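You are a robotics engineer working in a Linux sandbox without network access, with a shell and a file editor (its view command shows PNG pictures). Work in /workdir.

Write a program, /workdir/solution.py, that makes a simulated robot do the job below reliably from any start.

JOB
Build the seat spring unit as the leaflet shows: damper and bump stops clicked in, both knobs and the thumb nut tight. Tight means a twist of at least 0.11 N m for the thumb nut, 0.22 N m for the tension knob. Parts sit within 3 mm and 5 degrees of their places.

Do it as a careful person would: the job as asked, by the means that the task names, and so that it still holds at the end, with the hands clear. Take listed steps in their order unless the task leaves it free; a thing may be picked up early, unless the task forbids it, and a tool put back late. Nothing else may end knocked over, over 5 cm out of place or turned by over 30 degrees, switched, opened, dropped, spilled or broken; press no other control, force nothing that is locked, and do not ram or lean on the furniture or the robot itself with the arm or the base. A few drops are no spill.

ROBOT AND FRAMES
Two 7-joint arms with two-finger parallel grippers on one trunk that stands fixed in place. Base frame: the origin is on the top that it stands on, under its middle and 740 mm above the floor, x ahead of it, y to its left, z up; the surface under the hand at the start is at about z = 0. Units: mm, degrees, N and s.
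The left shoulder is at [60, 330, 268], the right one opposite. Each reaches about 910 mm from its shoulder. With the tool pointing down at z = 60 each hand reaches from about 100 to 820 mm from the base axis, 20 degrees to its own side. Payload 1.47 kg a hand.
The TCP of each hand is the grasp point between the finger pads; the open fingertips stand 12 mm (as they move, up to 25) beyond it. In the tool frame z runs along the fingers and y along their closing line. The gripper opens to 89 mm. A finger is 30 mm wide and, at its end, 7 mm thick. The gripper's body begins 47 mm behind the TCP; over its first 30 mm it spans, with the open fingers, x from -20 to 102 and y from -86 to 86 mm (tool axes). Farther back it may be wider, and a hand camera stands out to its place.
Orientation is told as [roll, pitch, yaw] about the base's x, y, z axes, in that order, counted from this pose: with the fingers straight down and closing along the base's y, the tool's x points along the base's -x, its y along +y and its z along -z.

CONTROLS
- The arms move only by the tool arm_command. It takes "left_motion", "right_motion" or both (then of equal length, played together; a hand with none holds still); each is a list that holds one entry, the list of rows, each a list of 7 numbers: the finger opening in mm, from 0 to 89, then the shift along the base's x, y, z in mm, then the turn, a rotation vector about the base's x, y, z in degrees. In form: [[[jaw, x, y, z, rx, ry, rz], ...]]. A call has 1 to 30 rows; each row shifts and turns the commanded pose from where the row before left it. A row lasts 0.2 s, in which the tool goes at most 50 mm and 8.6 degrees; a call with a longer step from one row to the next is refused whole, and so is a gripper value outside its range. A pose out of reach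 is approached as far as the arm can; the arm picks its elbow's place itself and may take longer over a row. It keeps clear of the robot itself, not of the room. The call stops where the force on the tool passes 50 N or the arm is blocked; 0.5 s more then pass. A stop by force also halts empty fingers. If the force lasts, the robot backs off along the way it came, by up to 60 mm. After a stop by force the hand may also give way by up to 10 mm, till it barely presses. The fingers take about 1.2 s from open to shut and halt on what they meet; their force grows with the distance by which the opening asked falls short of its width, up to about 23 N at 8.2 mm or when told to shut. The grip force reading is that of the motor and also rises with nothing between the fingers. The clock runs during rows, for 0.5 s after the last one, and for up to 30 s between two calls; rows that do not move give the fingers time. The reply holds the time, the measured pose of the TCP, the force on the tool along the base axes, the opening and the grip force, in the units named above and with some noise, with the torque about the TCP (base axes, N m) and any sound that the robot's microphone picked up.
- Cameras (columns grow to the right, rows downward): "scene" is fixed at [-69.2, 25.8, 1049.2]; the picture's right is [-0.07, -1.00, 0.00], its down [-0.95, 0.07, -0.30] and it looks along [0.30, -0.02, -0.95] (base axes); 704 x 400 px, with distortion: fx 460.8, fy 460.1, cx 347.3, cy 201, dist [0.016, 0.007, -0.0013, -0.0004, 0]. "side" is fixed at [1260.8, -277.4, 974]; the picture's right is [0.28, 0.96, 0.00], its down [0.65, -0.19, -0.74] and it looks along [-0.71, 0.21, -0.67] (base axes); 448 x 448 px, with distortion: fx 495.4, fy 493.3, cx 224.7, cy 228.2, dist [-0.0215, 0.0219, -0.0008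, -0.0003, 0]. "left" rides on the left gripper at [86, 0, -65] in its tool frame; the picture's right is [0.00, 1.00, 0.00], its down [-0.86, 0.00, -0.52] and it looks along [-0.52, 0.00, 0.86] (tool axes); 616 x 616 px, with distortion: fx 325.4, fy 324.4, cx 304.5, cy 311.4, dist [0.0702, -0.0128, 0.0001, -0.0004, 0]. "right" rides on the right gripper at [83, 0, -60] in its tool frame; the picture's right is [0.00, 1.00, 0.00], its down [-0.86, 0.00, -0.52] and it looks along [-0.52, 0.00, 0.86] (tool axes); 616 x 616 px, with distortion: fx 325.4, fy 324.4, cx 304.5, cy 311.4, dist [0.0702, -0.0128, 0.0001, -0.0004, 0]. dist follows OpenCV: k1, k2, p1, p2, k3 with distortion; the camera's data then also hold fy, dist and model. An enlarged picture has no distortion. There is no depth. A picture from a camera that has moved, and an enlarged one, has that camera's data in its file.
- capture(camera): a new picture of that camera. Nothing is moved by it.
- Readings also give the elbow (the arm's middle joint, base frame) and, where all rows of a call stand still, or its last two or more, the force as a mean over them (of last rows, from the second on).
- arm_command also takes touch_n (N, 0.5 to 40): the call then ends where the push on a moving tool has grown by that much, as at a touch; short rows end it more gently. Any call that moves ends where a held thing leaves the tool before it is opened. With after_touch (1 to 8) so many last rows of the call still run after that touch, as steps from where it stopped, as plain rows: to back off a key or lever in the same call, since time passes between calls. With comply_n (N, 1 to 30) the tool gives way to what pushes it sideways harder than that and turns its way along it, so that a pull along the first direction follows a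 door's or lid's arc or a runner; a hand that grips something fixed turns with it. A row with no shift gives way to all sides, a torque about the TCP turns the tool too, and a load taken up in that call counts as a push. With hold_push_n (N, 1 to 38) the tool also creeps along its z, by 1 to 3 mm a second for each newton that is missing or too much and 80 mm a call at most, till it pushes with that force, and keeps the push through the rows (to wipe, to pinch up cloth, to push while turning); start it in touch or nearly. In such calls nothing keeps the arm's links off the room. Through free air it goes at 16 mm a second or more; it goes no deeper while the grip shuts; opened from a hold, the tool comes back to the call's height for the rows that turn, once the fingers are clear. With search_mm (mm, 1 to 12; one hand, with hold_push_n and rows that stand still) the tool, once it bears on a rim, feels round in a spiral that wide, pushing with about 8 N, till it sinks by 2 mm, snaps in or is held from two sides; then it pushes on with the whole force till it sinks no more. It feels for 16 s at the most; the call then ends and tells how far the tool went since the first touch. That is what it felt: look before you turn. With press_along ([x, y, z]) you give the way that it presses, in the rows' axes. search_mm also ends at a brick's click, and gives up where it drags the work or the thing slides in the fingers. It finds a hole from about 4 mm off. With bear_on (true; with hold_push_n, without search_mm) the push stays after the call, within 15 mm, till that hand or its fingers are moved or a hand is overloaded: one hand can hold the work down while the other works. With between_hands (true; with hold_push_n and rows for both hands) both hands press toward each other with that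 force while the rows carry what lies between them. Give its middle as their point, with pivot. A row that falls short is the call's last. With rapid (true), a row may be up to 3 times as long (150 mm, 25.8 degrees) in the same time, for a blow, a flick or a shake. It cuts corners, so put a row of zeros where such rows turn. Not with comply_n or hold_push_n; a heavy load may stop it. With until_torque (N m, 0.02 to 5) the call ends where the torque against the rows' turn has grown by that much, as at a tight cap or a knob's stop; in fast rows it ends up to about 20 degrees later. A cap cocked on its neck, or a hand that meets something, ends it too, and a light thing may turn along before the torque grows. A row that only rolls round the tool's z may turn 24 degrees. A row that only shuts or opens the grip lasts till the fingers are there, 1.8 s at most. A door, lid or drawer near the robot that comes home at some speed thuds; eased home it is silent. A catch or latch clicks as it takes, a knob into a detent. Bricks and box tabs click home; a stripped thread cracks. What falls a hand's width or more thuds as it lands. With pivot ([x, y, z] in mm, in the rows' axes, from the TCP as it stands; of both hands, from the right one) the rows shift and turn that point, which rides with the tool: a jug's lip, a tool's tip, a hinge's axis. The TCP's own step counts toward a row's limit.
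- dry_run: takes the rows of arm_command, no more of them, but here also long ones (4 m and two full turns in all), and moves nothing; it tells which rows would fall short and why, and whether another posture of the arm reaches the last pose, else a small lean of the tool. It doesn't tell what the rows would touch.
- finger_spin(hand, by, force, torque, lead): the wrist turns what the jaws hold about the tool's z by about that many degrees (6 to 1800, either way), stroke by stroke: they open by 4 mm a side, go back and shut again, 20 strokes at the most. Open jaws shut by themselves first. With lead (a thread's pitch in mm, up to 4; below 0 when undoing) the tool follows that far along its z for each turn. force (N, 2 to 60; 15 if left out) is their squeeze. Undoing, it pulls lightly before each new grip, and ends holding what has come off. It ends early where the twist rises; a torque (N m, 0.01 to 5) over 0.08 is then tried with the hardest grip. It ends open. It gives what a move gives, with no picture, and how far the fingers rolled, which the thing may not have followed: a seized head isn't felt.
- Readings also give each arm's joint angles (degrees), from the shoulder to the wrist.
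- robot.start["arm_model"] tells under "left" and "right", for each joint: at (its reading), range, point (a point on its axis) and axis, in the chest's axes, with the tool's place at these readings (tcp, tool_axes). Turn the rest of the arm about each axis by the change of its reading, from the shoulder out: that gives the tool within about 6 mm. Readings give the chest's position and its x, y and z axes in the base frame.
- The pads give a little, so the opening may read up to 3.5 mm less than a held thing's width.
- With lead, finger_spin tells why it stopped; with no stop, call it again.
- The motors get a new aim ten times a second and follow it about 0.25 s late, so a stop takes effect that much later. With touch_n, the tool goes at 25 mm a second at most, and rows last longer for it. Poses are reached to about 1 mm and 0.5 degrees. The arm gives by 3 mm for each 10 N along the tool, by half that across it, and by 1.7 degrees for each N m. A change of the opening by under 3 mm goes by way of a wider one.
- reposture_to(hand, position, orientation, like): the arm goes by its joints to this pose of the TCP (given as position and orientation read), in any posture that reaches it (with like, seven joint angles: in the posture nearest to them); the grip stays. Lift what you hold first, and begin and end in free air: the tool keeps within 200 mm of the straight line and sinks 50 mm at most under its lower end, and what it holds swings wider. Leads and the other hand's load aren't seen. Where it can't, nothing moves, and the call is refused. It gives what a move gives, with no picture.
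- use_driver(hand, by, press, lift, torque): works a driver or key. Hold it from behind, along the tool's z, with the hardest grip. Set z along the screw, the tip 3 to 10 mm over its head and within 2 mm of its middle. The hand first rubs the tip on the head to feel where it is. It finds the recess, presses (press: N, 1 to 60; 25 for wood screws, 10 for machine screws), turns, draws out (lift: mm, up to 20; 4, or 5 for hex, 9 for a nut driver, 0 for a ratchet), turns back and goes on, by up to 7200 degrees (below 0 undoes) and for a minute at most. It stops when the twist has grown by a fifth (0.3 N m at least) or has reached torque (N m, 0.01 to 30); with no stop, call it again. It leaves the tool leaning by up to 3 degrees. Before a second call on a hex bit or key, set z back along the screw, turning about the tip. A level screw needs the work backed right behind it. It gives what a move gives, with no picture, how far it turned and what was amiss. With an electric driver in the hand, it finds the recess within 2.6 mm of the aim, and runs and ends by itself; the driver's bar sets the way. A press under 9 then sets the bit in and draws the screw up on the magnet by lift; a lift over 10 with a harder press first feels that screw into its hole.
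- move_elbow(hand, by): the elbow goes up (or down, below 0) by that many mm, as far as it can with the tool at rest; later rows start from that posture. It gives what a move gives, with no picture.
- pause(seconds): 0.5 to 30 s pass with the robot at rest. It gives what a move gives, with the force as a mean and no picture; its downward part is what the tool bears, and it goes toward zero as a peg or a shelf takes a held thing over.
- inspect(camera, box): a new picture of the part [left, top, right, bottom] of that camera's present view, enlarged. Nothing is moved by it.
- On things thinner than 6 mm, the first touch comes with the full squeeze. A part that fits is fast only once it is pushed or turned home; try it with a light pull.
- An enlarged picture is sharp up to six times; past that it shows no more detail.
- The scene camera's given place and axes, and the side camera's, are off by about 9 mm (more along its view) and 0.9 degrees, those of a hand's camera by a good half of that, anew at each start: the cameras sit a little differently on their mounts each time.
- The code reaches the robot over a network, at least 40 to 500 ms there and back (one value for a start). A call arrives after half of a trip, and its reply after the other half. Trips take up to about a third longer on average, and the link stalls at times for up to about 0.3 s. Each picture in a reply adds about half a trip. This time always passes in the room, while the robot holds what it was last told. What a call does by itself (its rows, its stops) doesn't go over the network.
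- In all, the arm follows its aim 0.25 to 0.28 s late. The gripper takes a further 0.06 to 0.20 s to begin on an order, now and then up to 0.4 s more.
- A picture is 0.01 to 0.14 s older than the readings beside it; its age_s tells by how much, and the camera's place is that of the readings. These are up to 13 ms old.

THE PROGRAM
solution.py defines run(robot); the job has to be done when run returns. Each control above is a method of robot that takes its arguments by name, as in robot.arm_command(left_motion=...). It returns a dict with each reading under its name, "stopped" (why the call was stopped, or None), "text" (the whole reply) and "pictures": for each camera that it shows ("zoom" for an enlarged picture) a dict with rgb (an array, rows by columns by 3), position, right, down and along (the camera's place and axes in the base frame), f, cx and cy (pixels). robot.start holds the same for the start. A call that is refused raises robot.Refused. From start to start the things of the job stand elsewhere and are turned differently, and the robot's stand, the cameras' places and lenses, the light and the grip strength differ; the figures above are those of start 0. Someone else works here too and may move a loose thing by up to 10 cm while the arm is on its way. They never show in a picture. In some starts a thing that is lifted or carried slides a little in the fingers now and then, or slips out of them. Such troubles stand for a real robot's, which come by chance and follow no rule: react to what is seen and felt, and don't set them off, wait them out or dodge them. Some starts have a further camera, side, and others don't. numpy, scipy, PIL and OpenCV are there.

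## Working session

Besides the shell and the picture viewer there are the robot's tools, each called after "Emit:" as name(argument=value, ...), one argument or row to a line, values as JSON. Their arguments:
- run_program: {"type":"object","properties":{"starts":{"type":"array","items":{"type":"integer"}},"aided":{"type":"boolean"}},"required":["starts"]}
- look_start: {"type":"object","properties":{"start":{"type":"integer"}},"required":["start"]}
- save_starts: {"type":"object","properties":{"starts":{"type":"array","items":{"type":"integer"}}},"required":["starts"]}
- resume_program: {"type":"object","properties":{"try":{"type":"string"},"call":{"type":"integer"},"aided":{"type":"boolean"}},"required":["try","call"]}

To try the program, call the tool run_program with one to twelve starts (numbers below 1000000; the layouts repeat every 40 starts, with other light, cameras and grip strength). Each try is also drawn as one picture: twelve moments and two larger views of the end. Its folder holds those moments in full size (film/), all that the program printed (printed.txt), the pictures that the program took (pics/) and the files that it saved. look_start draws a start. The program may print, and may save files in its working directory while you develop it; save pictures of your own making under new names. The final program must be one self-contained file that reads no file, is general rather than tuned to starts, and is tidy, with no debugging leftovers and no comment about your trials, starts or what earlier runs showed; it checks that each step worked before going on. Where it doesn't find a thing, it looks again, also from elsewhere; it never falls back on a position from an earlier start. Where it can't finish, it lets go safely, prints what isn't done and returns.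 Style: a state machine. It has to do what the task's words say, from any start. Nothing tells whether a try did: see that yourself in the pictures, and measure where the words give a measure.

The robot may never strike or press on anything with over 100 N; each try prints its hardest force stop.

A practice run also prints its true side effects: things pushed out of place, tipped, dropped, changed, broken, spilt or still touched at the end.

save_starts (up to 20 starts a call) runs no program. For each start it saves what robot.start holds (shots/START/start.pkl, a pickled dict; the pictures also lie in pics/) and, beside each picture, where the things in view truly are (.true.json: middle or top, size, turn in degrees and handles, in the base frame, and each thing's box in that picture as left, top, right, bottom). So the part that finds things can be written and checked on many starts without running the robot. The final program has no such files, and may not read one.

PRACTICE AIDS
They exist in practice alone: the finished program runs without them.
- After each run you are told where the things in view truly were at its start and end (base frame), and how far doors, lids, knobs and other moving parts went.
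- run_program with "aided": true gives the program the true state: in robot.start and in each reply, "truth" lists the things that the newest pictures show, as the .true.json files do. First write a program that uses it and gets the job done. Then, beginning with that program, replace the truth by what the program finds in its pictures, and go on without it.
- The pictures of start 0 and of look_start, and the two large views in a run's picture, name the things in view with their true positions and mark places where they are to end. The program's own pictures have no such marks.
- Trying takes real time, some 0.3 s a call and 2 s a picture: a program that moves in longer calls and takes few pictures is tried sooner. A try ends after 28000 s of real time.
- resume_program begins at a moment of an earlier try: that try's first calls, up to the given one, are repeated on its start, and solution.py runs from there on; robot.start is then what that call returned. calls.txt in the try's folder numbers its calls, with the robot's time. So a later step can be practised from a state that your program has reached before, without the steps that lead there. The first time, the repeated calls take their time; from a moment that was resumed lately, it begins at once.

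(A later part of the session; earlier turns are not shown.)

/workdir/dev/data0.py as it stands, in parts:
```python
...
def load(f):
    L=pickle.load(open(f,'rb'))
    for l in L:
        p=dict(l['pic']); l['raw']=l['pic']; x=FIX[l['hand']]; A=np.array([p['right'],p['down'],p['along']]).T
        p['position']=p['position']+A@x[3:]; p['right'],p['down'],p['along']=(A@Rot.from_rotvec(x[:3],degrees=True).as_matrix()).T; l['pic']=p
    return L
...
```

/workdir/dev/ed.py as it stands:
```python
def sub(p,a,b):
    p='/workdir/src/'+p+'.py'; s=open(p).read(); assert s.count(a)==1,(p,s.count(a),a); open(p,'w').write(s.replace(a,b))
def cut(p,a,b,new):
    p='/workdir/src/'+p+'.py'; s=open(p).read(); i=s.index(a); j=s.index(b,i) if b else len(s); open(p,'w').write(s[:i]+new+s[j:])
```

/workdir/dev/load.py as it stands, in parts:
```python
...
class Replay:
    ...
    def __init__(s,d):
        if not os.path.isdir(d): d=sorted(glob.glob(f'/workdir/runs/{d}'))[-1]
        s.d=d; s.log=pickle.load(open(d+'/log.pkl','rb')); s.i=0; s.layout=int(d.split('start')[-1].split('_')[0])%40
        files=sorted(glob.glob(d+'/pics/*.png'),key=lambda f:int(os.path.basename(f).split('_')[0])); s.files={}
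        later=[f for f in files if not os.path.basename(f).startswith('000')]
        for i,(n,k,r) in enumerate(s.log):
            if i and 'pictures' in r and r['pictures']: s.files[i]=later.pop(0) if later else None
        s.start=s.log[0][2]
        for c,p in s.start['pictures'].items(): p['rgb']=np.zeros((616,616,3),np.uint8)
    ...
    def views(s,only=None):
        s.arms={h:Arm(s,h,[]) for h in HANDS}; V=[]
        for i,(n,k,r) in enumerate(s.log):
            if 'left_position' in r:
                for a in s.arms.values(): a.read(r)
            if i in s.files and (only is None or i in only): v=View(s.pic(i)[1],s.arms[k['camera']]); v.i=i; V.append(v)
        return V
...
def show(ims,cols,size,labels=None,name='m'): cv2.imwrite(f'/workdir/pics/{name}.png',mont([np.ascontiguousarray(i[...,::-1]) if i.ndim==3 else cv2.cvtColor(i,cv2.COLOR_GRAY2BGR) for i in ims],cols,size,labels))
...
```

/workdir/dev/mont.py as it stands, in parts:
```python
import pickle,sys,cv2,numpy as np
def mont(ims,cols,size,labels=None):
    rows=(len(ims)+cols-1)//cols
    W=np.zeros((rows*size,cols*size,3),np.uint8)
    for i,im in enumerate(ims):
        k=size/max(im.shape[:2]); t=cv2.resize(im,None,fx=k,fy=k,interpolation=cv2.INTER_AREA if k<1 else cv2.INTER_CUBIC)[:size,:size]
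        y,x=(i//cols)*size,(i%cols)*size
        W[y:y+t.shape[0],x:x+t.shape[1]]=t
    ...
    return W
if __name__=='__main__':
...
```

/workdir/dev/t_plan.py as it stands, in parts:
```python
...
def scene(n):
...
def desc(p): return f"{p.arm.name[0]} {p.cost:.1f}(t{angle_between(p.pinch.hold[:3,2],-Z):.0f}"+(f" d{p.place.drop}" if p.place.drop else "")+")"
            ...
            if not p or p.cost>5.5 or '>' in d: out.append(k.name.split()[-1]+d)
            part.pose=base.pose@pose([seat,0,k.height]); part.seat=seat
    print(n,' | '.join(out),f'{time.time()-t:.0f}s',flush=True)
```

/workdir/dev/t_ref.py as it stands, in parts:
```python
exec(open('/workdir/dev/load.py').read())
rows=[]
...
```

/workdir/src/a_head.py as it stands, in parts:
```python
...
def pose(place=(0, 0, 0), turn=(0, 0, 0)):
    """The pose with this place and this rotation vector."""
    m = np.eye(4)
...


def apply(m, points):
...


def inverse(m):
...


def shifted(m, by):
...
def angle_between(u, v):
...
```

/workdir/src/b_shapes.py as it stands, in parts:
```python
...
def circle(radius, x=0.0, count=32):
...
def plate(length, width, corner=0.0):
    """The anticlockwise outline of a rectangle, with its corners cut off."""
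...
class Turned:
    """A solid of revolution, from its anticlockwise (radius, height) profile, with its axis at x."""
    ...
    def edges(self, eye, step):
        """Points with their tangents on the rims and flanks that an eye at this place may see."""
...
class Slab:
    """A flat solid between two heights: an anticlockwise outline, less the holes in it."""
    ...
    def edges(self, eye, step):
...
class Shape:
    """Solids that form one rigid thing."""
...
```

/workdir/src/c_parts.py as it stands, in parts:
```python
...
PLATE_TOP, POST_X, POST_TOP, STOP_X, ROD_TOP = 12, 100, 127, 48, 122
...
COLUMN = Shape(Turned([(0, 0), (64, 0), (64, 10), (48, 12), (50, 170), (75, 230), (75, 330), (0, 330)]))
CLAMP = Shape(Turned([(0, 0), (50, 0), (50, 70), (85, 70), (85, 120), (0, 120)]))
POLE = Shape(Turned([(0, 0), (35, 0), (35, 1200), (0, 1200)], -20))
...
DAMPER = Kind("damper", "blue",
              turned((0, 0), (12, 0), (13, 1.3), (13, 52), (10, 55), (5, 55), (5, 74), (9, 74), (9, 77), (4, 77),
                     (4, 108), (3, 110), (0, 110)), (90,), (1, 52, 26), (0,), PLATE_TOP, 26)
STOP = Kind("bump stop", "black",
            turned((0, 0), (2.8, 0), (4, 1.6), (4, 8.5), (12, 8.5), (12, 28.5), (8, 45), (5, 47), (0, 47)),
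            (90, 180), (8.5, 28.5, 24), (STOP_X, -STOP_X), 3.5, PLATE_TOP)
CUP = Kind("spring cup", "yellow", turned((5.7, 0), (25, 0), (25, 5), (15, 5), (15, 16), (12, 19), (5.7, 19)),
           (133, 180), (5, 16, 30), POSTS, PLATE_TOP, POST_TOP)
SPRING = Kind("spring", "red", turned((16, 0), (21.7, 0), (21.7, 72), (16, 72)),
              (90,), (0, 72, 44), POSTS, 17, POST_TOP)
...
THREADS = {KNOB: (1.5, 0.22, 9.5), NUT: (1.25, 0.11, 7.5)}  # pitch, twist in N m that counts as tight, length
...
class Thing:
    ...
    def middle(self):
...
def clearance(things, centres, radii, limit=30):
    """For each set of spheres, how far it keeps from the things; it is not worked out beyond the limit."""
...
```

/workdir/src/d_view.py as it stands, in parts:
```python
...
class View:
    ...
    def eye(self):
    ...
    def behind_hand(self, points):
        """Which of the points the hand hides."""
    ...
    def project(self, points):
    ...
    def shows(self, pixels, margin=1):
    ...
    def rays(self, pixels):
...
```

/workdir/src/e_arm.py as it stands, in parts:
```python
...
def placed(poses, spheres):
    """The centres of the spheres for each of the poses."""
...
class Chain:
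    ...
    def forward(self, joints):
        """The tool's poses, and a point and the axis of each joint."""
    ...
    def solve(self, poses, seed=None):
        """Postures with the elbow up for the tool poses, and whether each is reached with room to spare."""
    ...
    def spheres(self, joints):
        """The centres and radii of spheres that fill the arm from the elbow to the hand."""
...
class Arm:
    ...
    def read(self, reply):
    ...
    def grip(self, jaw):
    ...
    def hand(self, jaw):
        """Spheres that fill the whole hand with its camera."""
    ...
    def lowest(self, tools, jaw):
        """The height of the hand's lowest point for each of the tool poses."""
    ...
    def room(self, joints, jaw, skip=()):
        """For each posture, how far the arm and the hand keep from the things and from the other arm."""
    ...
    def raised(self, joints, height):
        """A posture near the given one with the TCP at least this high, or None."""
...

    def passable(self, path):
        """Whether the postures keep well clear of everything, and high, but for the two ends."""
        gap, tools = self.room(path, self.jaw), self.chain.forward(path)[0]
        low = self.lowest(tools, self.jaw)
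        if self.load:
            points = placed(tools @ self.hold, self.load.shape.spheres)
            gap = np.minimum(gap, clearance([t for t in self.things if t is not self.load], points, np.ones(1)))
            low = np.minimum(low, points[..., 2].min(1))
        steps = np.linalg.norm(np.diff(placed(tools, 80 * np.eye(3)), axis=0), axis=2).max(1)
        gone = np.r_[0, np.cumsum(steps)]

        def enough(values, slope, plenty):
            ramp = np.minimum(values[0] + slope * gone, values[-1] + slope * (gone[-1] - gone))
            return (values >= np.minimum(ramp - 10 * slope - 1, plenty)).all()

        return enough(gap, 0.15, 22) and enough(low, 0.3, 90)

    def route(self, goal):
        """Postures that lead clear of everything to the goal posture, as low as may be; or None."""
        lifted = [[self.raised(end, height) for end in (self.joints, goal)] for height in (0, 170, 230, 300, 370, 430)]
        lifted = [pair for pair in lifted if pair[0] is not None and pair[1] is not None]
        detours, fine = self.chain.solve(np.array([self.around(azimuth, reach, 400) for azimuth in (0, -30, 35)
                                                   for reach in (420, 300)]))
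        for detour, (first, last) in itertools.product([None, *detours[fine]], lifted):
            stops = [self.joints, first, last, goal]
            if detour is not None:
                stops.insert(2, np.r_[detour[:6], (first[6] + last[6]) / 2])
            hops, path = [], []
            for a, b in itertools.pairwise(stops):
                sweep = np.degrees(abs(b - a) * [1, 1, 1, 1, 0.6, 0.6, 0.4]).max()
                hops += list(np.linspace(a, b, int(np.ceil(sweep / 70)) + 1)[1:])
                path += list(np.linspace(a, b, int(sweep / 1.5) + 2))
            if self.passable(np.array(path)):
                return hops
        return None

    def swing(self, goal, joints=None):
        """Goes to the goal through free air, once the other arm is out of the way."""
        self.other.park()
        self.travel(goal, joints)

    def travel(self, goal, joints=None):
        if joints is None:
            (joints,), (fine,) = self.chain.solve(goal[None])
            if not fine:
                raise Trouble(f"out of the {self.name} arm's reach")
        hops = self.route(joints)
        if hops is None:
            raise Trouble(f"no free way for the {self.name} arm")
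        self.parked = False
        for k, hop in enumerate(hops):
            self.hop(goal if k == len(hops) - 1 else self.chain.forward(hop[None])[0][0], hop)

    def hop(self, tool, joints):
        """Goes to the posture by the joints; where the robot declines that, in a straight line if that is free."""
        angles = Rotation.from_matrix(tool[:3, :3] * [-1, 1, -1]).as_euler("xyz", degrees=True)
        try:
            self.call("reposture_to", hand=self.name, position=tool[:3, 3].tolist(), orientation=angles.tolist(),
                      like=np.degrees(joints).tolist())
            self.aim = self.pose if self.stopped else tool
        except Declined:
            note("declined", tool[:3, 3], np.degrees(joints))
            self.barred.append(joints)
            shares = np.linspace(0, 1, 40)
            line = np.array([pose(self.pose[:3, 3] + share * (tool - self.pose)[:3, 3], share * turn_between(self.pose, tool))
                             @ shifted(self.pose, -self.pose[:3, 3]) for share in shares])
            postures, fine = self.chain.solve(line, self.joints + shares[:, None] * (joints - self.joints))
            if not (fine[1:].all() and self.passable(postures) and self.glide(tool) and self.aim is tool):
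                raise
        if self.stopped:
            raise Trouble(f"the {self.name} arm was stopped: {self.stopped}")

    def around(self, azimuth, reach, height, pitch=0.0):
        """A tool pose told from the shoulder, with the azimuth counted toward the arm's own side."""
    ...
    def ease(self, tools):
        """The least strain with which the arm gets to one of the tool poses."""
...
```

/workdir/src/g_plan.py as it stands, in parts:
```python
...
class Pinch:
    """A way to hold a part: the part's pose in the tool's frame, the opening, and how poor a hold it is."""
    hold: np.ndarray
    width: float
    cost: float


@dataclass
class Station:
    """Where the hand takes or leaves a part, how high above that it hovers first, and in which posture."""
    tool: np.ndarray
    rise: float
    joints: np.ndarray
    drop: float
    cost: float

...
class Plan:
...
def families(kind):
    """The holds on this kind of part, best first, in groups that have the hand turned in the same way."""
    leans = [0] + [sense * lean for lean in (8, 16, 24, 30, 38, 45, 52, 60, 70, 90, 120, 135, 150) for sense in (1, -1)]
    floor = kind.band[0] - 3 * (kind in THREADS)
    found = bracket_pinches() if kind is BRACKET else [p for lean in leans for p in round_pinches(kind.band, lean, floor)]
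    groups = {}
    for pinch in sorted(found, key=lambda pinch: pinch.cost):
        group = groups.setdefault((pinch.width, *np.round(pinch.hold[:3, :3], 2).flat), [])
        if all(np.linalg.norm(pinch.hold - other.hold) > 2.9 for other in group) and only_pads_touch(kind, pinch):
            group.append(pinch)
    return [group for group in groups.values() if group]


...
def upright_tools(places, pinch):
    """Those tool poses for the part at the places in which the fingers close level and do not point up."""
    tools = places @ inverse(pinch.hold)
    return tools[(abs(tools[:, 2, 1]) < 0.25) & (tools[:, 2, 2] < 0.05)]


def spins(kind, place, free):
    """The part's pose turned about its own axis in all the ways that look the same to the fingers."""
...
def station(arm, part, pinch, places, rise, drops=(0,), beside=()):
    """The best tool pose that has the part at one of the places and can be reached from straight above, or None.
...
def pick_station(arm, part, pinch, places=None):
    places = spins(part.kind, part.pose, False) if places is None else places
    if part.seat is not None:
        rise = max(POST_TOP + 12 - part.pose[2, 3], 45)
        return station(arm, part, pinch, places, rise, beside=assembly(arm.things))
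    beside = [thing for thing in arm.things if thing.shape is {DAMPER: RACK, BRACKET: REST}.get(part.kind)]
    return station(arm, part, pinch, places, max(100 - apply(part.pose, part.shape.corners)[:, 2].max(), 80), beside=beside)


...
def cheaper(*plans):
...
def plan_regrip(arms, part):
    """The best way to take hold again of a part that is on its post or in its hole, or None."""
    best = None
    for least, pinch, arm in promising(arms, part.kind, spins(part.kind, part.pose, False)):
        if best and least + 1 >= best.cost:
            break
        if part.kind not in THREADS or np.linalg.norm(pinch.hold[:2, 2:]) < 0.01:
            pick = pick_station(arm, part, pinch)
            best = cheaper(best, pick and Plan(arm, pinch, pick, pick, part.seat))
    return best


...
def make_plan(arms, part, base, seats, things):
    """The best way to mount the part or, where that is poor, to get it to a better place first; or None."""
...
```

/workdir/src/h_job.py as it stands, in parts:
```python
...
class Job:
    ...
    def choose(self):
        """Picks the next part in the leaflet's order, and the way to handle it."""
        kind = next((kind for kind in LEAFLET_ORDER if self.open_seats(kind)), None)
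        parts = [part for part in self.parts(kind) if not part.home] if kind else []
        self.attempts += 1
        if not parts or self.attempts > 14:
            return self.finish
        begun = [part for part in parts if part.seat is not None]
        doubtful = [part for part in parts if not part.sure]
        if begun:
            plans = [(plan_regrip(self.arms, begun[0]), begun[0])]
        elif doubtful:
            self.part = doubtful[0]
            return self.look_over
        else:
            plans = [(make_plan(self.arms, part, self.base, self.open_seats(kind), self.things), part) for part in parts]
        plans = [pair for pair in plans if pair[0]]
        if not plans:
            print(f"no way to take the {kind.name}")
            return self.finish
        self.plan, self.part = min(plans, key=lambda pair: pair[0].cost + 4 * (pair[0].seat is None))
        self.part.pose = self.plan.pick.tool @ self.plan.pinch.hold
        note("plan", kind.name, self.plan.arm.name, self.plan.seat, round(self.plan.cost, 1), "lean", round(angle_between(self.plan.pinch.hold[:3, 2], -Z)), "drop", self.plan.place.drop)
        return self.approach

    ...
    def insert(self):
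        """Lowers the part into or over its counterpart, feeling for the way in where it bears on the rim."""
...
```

View /workdir/pics/m.png

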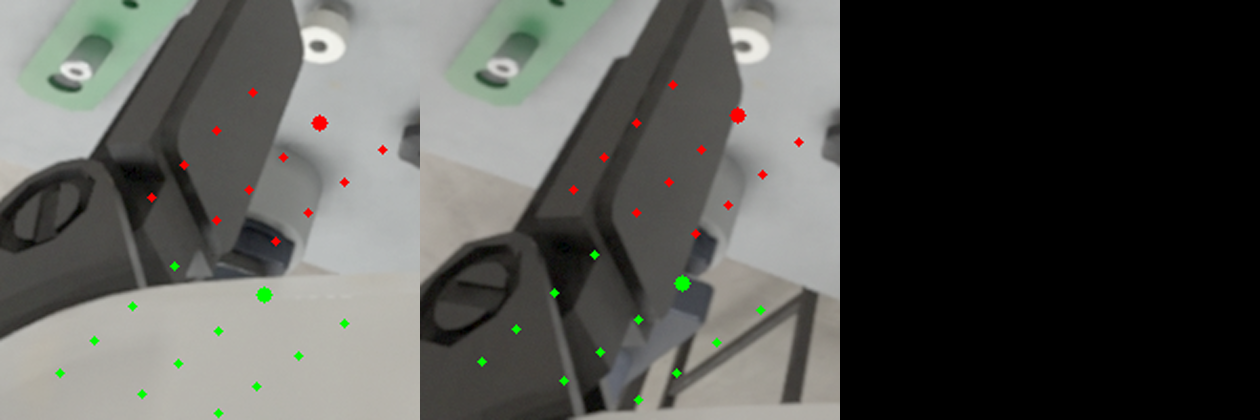

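```bash
cd /workdir; cat > /tmp/c.py <<'E'
exec(open('/workdir/dev/load.py').read())
V=[]; P=np.array([[0,0,100.],[40,0,100],[0,30,100],[0,-30,100],[30,0,0]])
for d in sorted(glob.glob('runs/00[78]*')+glob.glob('runs/01*')):
    if not os.path.exists(d+'/log.pkl'): continue
    try: vs=Replay(d).views()
    except Exception as e: continue
    for v in vs:
        if v.focal[0]<400 and v.shows(v.project(P),15).all() and not v.behind_hand(P).any() and (apply(inverse(v.pose),P)[:,2]>50).all(): V.append((np.linalg.norm(v.eye-[0,0,60]),v))
    V=sorted(V,key=lambda p:p[0])[:40]
K=[]
for _,v in V:
    if all(np.linalg.norm(v.eye-k.eye)>90 for k in K): K.append(v)
ims=[]
for v in K[:6]:
    im=(255*(v.rgb/255.)**.6).astype(np.uint8); c=v.project(np.array([[0,0,70.]]))[0].astype(int); lo=np.clip(c-110,0,396); im=cv2.resize(im[lo[1]:lo[1]+220,lo[0]:lo[0]+220],None,fx=2,fy=2,interpolation=cv2.INTER_CUBIC)
    B=Shape(Slab(plate(110,56)+(-10,0),80,120),Turned([(0,0),(50,0),(50,60),(0,60)]))
    for p in v.project(B.edges(v.eye,4)[:,:3]): cv2.circle(im,tuple(((p-lo)*2).astype(int)),1,(255,0,255),-1)
    ims.append(im); print(v.eye)
show(ims,3,420)
E
python /tmp/c.py
```

```text
[127.9 -33.6 337.2]
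[255.9 184.  228. ]
[203.2 158.3 334.5]
[ 299.6 -197.8  278. ]
[ 110.1 -669.9  184.9]
[624.9  -2.5 422.9]
```

View /workdir/pics/m.png

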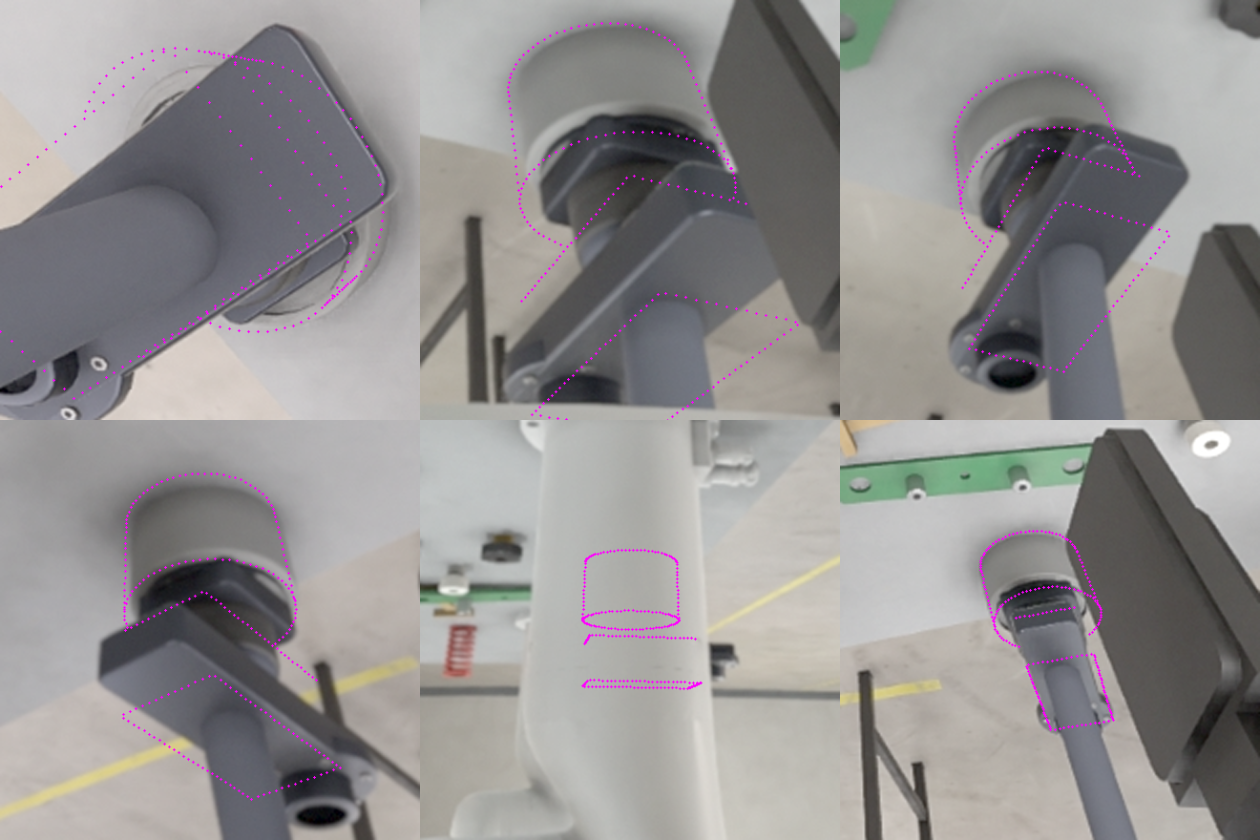

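```bash
cd /workdir; cat >> /tmp/c.py <<'E'
def ray(k,p):
    v=K[k]; c=v.project(np.array([[0,0,70.]]))[0].astype(int); lo=np.clip(c-110,0,396); return v.eye,v.rays([lo+np.array(p)*220/420])[0]
def tri(*R):
    A=sum(np.eye(3)-np.outer(d,d) for e,d in R); b=sum((np.eye(3)-np.outer(d,d))@e for e,d in R); x=np.linalg.solve(A,b); return x,[round(np.linalg.norm(np.cross(x-e,d)),1) for e,d in R]
for a in ((278,27),(385,187)):
  for b in ((277,145),(347,172)):
    for c in ((102,252),(163,225)):
        x,r=tri(ray(0,a),ray(2,b),ray(3,c))
        if max(r)<12: print(x,r)
E
python /tmp/c.py | tail -4
```

```text
[624.9  -2.5 422.9]
[ 74.7  16.5 114.9] [np.float64(2.4), np.float64(3.5), np.float64(2.1)]
[ 84.6   4.4 132.7] [np.float64(11.6), np.float64(8.2), np.float64(7.8)]
[ 74.1 -23.4 114.8] [np.float64(3.8), np.float64(3.2), np.float64(2.8)]
```

```bash
cd /workdir; cat > /tmp/e.py <<'E'
exec(open('/workdir/dev/ed.py').read())
sub('c_parts','CLAMP = Shape(Turned([(0, 0), (50, 0), (50, 70), (85, 70), (85, 120), (0, 120)]))','CLAMP = Shape(Turned([(0, 0), (50, 0), (50, 65), (35, 90), (0, 90)]), Slab(plate(200, 56) - (20, 0), 85, 120))')
E
python /tmp/e.py; cat > /tmp/s.py <<'E'
import sys; sys.argv=['x']; sys.path.insert(0,'/workdir/dev')
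exec(open('/workdir/dev/t_plan.py').read().split("if __name__")[0])
arms,th,base=scene(7); part=[t for t in th if t.kind is SPRING and t.middle[1]<-200][0]; arm=arms[1]
print([t.pose for t in th if t.name=='leaflet'])
out=[]
for g in families(SPRING):
    if not 15<angle_between(g[0].hold[:3,2],-Z)<95: continue
    for p in g:
        tools=np.array([part.pose@pose(turn=a*Z) for a in range(0,360,5)])@inverse(p.hold)
        tools=tools[tools[:,0,2]>0.15]; q,ok=arm.chain.solve(tools)
        if ok.any():
            r=arm.room(q[ok],56,(part,)); k=r.argmax(); hand=arm.hand(56); L,G=arm.chain.spheres(q[ok][k][None]); lf=[t for t in th if t.name=='leaflet']
            out.append((round(r[k],1),round(angle_between(p.hold[:3,2],-Z)),tools[ok][k][:3,2].round(2).tolist(),tools[ok][k][:3,3].round().tolist(),round(clearance(lf,L,G)[0]),round(clearance(lf,placed(tools[ok][k][None],hand),hand[:,3])[0]), tools[ok][k][2,0].round(1)))
for o in sorted(out)[::-1][:8]: print(o)
E
OMP_NUM_THREADS=1 python /tmp/s.py;  OMP_NUM_THREADS=1 python dev/t_plan.py 4
```

```text
[array([[  -0. ,    0. ,   -1. ,  600. ],
       [  -1. ,   -0. ,    0. , -192.5],
       [   0. ,    1. ,    0. ,    0. ],
       [   0. ,    0. ,    0. ,    1. ]])]
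(np.float64(-5.0), 24, [0.4, -0.08, -0.91], [866.0, -258.0, 91.0], 3, -5, np.float64(0.4))
(np.float64(-5.0), 24, [0.4, -0.08, -0.91], [866.0, -258.0, 91.0], 3, -5, np.float64(-0.4))
(np.float64(-6.0), 24, [0.4, -0.08, -0.91], [867.0, -258.0, 87.0], -1, -6, np.float64(0.4))
(np.float64(-6.0), 24, [0.4, -0.08, -0.91], [867.0, -258.0, 87.0], -1, -6, np.float64(-0.4))
(np.float64(-6.9), 24, [0.4, -0.08, -0.91], [869.0, -258.0, 84.0], -5, -7, np.float64(0.4))
(np.float64(-6.9), 24, [0.4, -0.08, -0.91], [869.0, -258.0, 84.0], -5, -7, np.float64(-0.4))
(np.float64(-7.5), 24, [0.39, -0.12, -0.91], [865.0, -258.0, 79.0], -2, -8, np.float64(0.4))
(np.float64(-7.5), 24, [0.39, -0.12, -0.91], [865.0, -258.0, 79.0], -2, -8, np.float64(-0.4))
4 stop r 9.9(t8) | cup l 6.1(t38) | bracket l 6.8(t8) 66s
```

```bash
cd /workdir; cat > /tmp/e.py <<'E'
exec(open('/workdir/dev/ed.py').read())
# rolled holds and slight leans
sub('g_plan','''    width: float
    cost: float


@dataclass
class Station''','''    width: float
    cost: float
    roll: float = 0.0  # how far the closing fingers tip the part over, for a hand that cannot stand level

    @property
    def before(self):
        """The part's pose in the tool's frame before the fingers close."""
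        return pose(turn=self.roll * self.hold[:3, 0]) @ self.hold


@dataclass
class Station''')
sub('g_plan','for lean in (8, 16, 24, 30, 38, 45, 52, 60, 70, 90, 120, 135, 150)','for lean in (4, 8, 16, 24, 30, 38, 45, 52, 60, 70, 90, 120, 135, 150)')
sub('g_plan','''    groups = {}
''','''    found += [Pinch(p.hold, p.width, p.cost + 12, roll) for p in found if kind is SPRING and p.cost < 4 for roll in (10, -10)]
    groups = {}
''')
sub('g_plan','(pinch.width, *np.round','(pinch.width, pinch.roll, *np.round')
sub('g_plan','''    places = spins(part.kind, part.pose, False) if places is None else places
    if part.seat is not None:
        rise = max(POST_TOP + 12 - part.pose[2, 3], 45)
''','''    places = (spins(part.kind, part.pose, False) if places is None else places) @ inverse(pinch.before) @ pinch.hold
    if part.seat is not None:
        rise = 25 if part.kind in THREADS else max(POST_TOP + 12 - part.pose[2, 3], 45)
''')
sub('g_plan','''        if part.kind not in THREADS or np.linalg.norm(pinch.hold[:2, 2:]) < 0.01:
            pick = pick_station(arm, part, pinch)
            best = cheaper(best, pick and Plan(arm, pinch, pick, pick, part.seat))
''','''        slant = angle_between(pinch.hold[:3, 2], -Z) * (part.kind in THREADS)
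        pick = slant < 5 and pick_station(arm, part, pinch)
        if pick:
            pick.cost += slant / 2
            best = cheaper(best, Plan(arm, pinch, pick, pick, part.seat))
''')
sub('h_job','self.part.pose = self.plan.pick.tool @ self.plan.pinch.hold','self.part.pose = self.plan.pick.tool @ self.plan.pinch.before')
E
python /tmp/e.py; python - <<'E'
s=open('/workdir/dev/t_plan.py').read()
s=s.replace("part.seat=seat\n","part.seat=seat\n            if k in THREADS:\n                P=part.pose; part.pose=shifted(P,THREADS[k][2]*Z); p=plan_regrip(arms,part); part.pose=P\n                if not p or p.cost>4: out.append('spin '+(desc(p) if p else 'NONE'))\n")
open('/workdir/dev/t_plan.py','w').write(s)
E
export OMP_NUM_THREADS=1;  (python dev/t_plan.py 7 22 9 > /tmp/a.txt &) ; python dev/t_plan.py 12 39 18 19; sleep 10; cat /tmp/a.txt
```

```text
12 cup l 6.9(t38) | cup l 8.4(t45) | spin r 7.7(t4) 18s
39 cup r 6.1(t38) 13s
18  18s
19 cup r 6.4(t38) 16s
7 cup l 6.1(t38) | spring NONE | spin r 7.7(t4) 51s
22 cup r 6.1(t16 d42) 12s
```

```bash
cd /workdir; cat > /tmp/s.py <<'E'
import sys; sys.argv=['x']; sys.path.insert(0,'/workdir/dev')
exec(open('/workdir/dev/t_plan.py').read().split("if __name__")[0])
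arms,th,base=scene(7); part=[t for t in th if t.kind is SPRING and t.middle[1]<-200][0]; arm=arms[1]
out=[]
for g in families(SPRING):
    if not g[0].roll: continue
    for p in g:
        tools=np.array([part.pose@pose(turn=a*Z) for a in range(0,360,5)])@inverse(p.before)
        tools=tools[tools[:,0,2]>0.15]
        if not len(tools): continue
        q,ok=arm.chain.solve(tools)
        if ok.any():
            r=arm.room(q[ok],56,(part,)); k=r.argmax(); T=tools[ok][k]
            up=[arm.chain.solve(shifted(T,h*Z)[None])[1][0] for h in (20,40,60,80)]
            out.append((round(r[k],1),p.roll,round(angle_between(p.hold[:3,2],-Z)),T[:3,2].round(2).tolist(),T[:3,3].round().tolist(),np.int0(up) if 0 else [int(u) for u in up],round(arm.room(q[ok][k][None],56)[0],1)))
for o in sorted(out)[::-1][:10]: print(o)
E
OMP_NUM_THREADS=1 python /tmp/s.py
```

```text
(np.float64(2.5), -10, 24, [0.41, -0.14, -0.9], [868.0, -257.0, 87.0], [1, 1, 0, 0], np.float64(2.0))
(np.float64(1.8), -10, 24, [0.41, -0.14, -0.9], [869.0, -257.0, 84.0], [1, 1, 0, 0], np.float64(1.8))
(np.float64(-0.3), -10, 24, [0.4, -0.17, -0.9], [865.0, -257.0, 79.0], [1, 1, 0, 0], np.float64(-0.3))
(np.float64(-0.7), -10, 24, [0.42, -0.1, -0.9], [870.0, -256.0, 81.0], [1, 1, 1, 0], np.float64(-0.7))
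(np.float64(-0.7), -10, 24, [0.4, -0.17, -0.9], [864.0, -257.0, 82.0], [1, 1, 0, 0], np.float64(-0.7))
(np.float64(-0.9), -10, 24, [0.4, -0.17, -0.9], [863.0, -257.0, 85.0], [1, 1, 1, 0], np.float64(-0.9))
(np.float64(-0.9), -10, 24, [0.4, -0.17, -0.9], [861.0, -257.0, 88.0], [1, 1, 1, 0], np.float64(-0.9))
(np.float64(-2.4), 10, 24, [0.38, -0.21, -0.9], [861.0, -257.0, 88.0], [0, 0, 0, 0], np.float64(-2.4))
(np.float64(-4.5), -10, 24, [0.38, -0.21, -0.9], [860.0, -257.0, 77.0], [1, 1, 0, 0], np.float64(-4.5))
(np.float64(-5.0), -10, 24, [0.38, -0.21, -0.9], [859.0, -256.0, 80.0], [1, 1, 1, 0], np.float64(-5.0))
```

```bash
cd /workdir; cat > /tmp/e.py <<'E'
exec(open('/workdir/dev/ed.py').read())
sub('g_plan','for roll in (10, -10)]','for roll in (15, -15)]')
sub('g_plan','''    return station(arm, part, pinch, places, max(100 - apply(part.pose, part.shape.corners)[:, 2].max(), 80), beside=beside)''','''    rise = 35 if pinch.roll else max(100 - apply(part.pose, part.shape.corners)[:, 2].max(), 80)
    return station(arm, part, pinch, places, rise, beside=beside)''')
sub('g_plan','abs(tools[:, 2, 1]) < 0.25','abs(tools[:, 2, 1]) < 0.27')
E
python /tmp/e.py; cat > /tmp/s.py <<'E'
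import sys; sys.argv=['x']; sys.path.insert(0,'/workdir/dev')
exec(open('/workdir/dev/t_plan.py').read().split("if __name__")[0])
arms,th,base=scene(7); part=[t for t in th if t.kind is SPRING and t.middle[1]<-200][0]; arm=arms[1]
for t in [t for t in th if t.kind in (DAMPER,STOP,CUP) or (t.kind is SPRING and t is not part)]: th.remove(t)
p=make_plan(arms,part,base,[100,-100],th); print(p and desc(p), p and p.pinch.roll, p and p.seat)
if p:
    arm.robot.verbose=True; arm.grip(56); arms[0].parked=True
    arm.swing(shifted(p.pick.tool,p.pick.rise*Z),p.pick.joints); arm.jaw=0; arm.hold=p.pinch.hold
    part.pose=arm.pose@arm.hold; arm.load=part; print('carry'); print(arm.route(p.place.joints))
E
OMP_NUM_THREADS=1 python /tmp/s.py 2>&1 | tail -12
```

```text
None None None
```

```bash
cd /workdir; cat > /tmp/s2.py <<'E'
import sys; sys.argv=['x']; sys.path.insert(0,'/workdir/dev')
exec(open('/workdir/dev/t_plan.py').read().split("if __name__")[0])
arms,th,base=scene(7); part=[t for t in th if t.kind is SPRING and t.middle[1]<-200][0]; arm=arms[1]
out=[]
for g in families(SPRING):
    if not g[0].roll: continue
    for p in g:
        s=pick_station(arm,part,p,np.array([part.pose@pose(turn=a*Z) for a in range(0,360,5)]))
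        if s: out.append((round(s.cost,1),p.roll,round(angle_between(p.hold[:3,2],-Z)),s.tool[:3,2].round(2).tolist(),bool(pick_station(arm,part,p)),arm.ease(pose(20*Z)@upright_tools(spins(SPRING,part.pose,False),g[0]))))
for o in sorted(out)[:10]: print(o)
E
OMP_NUM_THREADS=1 python /tmp/s2.py
```

```text
(np.float64(3.9), -15, 24, [0.44, -0.18, -0.88], False, np.float64(1.2493461868508424))
(np.float64(4.0), -15, 24, [0.44, -0.18, -0.88], False, np.float64(1.2493461868508424))
(np.float64(4.4), -15, 24, [0.44, -0.18, -0.88], False, np.float64(1.2493461868508424))
(np.float64(7.8), -15, 24, [0.42, -0.21, -0.88], False, np.float64(1.2493461868508424))
(np.float64(8.2), -15, 24, [0.42, -0.21, -0.88], False, np.float64(1.2493461868508424))
(np.float64(8.6), -15, 24, [0.42, -0.21, -0.88], False, np.float64(1.2493461868508424))
(np.float64(8.6), -15, 24, [0.42, -0.21, -0.88], False, np.float64(1.2493461868508424))
```

```bash
cd /workdir; cat > /tmp/e.py <<'E'
exec(open('/workdir/dev/ed.py').read())
sub('g_plan','''    found += [Pinch(p.hold, p.width, p.cost + 12, roll) for p in found if kind is SPRING and p.cost < 4 for roll in (15, -15)]
''','''    if kind is SPRING:
        found += [Pinch(pinch.hold @ pose(turn=twist * Z), pinch.width, pinch.cost + 12, roll)
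                  for pinch in found if pinch.cost < 3.5 for roll in (15, -15) for twist in (0, 5, -5)]
''')
E
python /tmp/e.py; time OMP_NUM_THREADS=1 python /tmp/s.py 2>&1 | tail -12
```

```text
r 20.9(t24) -15 100
right [ 423.6 -120.2  400. ] [ -0.    0.  -72.2] [ 30.   -9.7   0.   99.1   0.   90.6 -77.9]
right [ 695.8 -142.7  308.6] [  13.6    3.  -124.6] [ 19.6  30.6  -0.   65.3  -9.6  73.9 -33.7]
right [ 863.  -257.   119.8] [  16.1   21.9 -170.7] [  9.1  71.   -0.   31.5 -19.2  57.1  10.5]
carry
None
real	0m38.649s
user	0m38.546s
sys	0m0.091s
```

```bash
cd /workdir; cat > /tmp/e.py <<'E'
exec(open('/workdir/dev/ed.py').read())
cut('e_arm','    def route(self, goal):','    def swing(','''    def sidesteps(self, joints):
        """Postures near the given one that have the most room round them."""
        steps = [(*aside, up) for far in (50, 120) for aside in circle(far, count=8) for up in (0, 50, 130)]
        postures, fine = self.chain.solve(np.array([pose(step) for step in steps]) @ self.chain.forward(joints[None])[0], joints)
        postures = postures[fine]
        room = sum(self.room(joints + share * (postures - joints), self.jaw) for share in (0.2, 0.5, 1)) if fine.any() else []
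        return postures[np.argsort(room)[::-1][:8]]

    def ways(self, goal):
        """Gives lists of postures by which the arm might get to the goal posture, the lowest and plainest first."""
        lifted = [[self.raised(end, height) for end in (self.joints, goal)] for height in (0, 170, 230, 300, 370, 430)]
        lifted = [pair for pair in lifted if pair[0] is not None and pair[1] is not None]
        yield from lifted
        detours, fine = self.chain.solve(np.array([self.around(azimuth, reach, 400) for azimuth in (0, -30, 35)
                                                   for reach in (420, 300)]))
        for detour, (first, last) in itertools.product(detours[fine], lifted):
            yield first, np.r_[detour[:6], (first[6] + last[6]) / 2], last
        for detour in detours[fine][:4:2]:
            for first in self.sidesteps(self.joints):
                yield first, np.r_[detour[:6], first[6]], lifted[-1][1]
            for last in self.sidesteps(goal):
                yield lifted[-1][0], np.r_[detour[:6], last[6]], last

    def route(self, goal):
        """Postures that lead clear of everything to the goal posture, or None."""
        for way in self.ways(goal):
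            hops, path = [], []
            for a, b in itertools.pairwise([self.joints, *way, goal]):
                sweep = np.degrees(abs(b - a) * [1, 1, 1, 1, 0.6, 0.6, 0.4]).max()
                hops += list(np.linspace(a, b, int(np.ceil(sweep / 70)) + 1)[1:])
                path += list(np.linspace(a, b, int(sweep / 1.5) + 2))
            if self.passable(np.array(path)):
                return hops
        return None

''')
E
python /tmp/e.py; time OMP_NUM_THREADS=1 python /tmp/s.py 2>&1 | tail -12
```

```text
r 20.9(t24) -15 100
right [ 423.6 -120.2  400. ] [ -0.    0.  -72.2] [ 30.   -9.7   0.   99.1   0.   90.6 -77.9]
right [ 695.8 -142.7  308.6] [  13.6    3.  -124.6] [ 19.6  30.6  -0.   65.3  -9.6  73.9 -33.7]
right [ 863.  -257.   119.8] [  16.1   21.9 -170.7] [  9.1  71.   -0.   31.5 -19.2  57.1  10.5]
carry
None
real	0m41.737s
user	0m41.595s
sys	0m0.063s
```

```bash
cd /workdir; cat >> /tmp/s.py <<'E'
    for way in list(arm.ways(p.place.joints))[-32:-24]:
        path=np.linspace(arm.joints,way[0],12); tools=arm.chain.forward(path)[0]; pts=placed(tools@arm.hold,part.shape.spheres)
        print((tools[-1]-tools[0])[:3,3],arm.room(path,0).round(),clearance([t for t in th if t is not part],pts,np.ones(1)).round(),pts[...,2].min(1).round()[[0,3,-1]])
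    print(len(list(arm.ways(p.place.joints))), arm.room(p.place.joints[None],0), np.degrees(p.place.joints))
E
OMP_NUM_THREADS=1 python /tmp/s.py 2>&1 | tail -9 | cut -c1-200
```

```text
[-84.9  84.9 130. ] [12. 20. 23. 30. 30. 30. 30. 30. 30. 30. 30. 30.] [30. 25. 20. 15.  8.  8. 12. 24. 30. 30. 30. 30.] [ 33.  71. 163.]
[-35.4  35.4 130. ] [12. 18. 22. 24. 29. 30. 30. 30. 30. 30. 30. 30.] [30. 28. 25. 23. 20. 17. 14. 11. 12. 14. 19. 25.] [ 33.  69. 163.]
[-84.9  84.9  50. ] [12. 19. 19. 21. 27. 30. 30. 30. 30. 30. 30. 30.] [30. 25. 21. 15.  9.  2. -2. -3.  6. 14. 21. 28.] [33. 49. 83.]
[-50.   0. 130.] [12. 18. 19. 19. 20. 22. 25. 29. 30. 30. 30. 30.] [30. 27. 25. 21. 18. 14.  9.  4. -1. -7. -7. -6.] [ 33.  70. 163.]
[-84.9  84.9   0. ] [12. 18. 16. 16. 18. 22. 28. 30. 30. 30. 30. 30.] [ 30.  26.  21.  16.  10.   3.  -5. -11. -13.  -8.  -2.   4.] [33. 34. 33.]
[-35.4  35.4  50. ] [12. 17. 19. 18. 19. 20. 22. 24. 27. 30. 30. 30.] [30. 28. 25. 23. 20. 17. 14. 10.  7.  3. -1. -5.] [33. 47. 83.]
[-120.   -0.  130.] [12. 18. 16. 15. 17. 22. 24. 29. 30. 30. 30. 30.] [ 30.  25.  20.  13.   4.  -6. -16. -20. -16. -12.  -9.  -6.] [ 33.  76. 163.]
[-35.4 -35.4 130. ] [12. 17. 18. 18. 17. 15. 14. 13. 13. 14. 16. 20.] [30. 28. 27. 24. 22. 19. 16. 12.  8.  4. -1. -6.] [ 33.  70. 163.]
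74 [30.] [ 37.8  -0.   -0.  124.9 -21.6  36.6  48.1]
```

```bash
cd /workdir; cat > /tmp/e.py <<'E'
exec(open('/workdir/dev/ed.py').read())
cut('e_arm','    def passable(self, path):','    def sidesteps(','''    def margins(self, joints):
        """For each posture, how far the arm and its load keep from everything, and how high they are."""
        gap, tools = self.room(joints, self.jaw), self.chain.forward(joints)[0]
        low = self.lowest(tools, self.jaw)
        if self.load:
            points = placed(tools @ self.hold, self.load.shape.spheres)
            gap = np.minimum(gap, clearance([t for t in self.things if t is not self.load], points, np.ones(1)))
            low = np.minimum(low, points[..., 2].min(1))
        return gap, low

    def passable(self, path, margin):
        """Whether the postures keep so far from everything, and high, but for the two ends."""
        steps = np.linalg.norm(np.diff(placed(self.chain.forward(path)[0], 80 * np.eye(3)), axis=0), axis=2).max(1)
        gone = np.r_[0, np.cumsum(steps)]

        def enough(values, slope, plenty):
            ramp = np.minimum(values[0] + slope * gone, values[-1] + slope * (gone[-1] - gone))
            return (values >= np.minimum(ramp - 10 * slope - 1, plenty)).all()

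        gap, low = self.margins(path)
        return enough(gap, 0.15, margin) and enough(low, 0.3, 90)

''')
cut('e_arm','        postures = postures[fine]\n        room = sum','    def ways(','''        room = np.min([self.margins(joints + share * (postures - joints))[0] for share in (0.2, 0.4, 0.7, 1)], 0)
        return postures[fine][np.argsort(-room[fine])[:8]]

''')
sub('e_arm','''    def route(self, goal):
        """Postures that lead clear of everything to the goal posture, or None."""''','''    def route(self, goal, margin=22):
        """Postures that lead to the goal posture and keep so far from everything, or None."""''')
sub('e_arm','if self.passable(np.array(path)):','if self.passable(np.array(path), margin):')
sub('e_arm','self.passable(postures) and','self.passable(postures, 10) and')
sub('e_arm','hops = self.route(joints)\n        if hops is None:','hops = self.route(joints)\n        hops = self.route(joints, 8) if hops is None else hops\n        if hops is None:')
E
python /tmp/e.py; sed -i '/for way in list/,$d; s/arm.route(p.place.joints)/arm.route(p.place.joints,8)/' /tmp/s.py; time OMP_NUM_THREADS=1 python /tmp/s.py 2>&1 | tail -3 | cut -c1-200
```

```text
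right [ 863.  -257.   119.8] [  16.1   21.9 -170.7] [  9.1  71.   -0.   31.5 -19.2  57.1  10.5]
carry
[array([ 0.4,  0.6, -0. ,  1.4, -0.4,  0.8,  0.5]), array([ 0.7, -0. , -0. ,  2.2, -0.4,  0.6,  0.8])]
real	0m45.043s
user	0m44.170s
sys	0m0.105s
```

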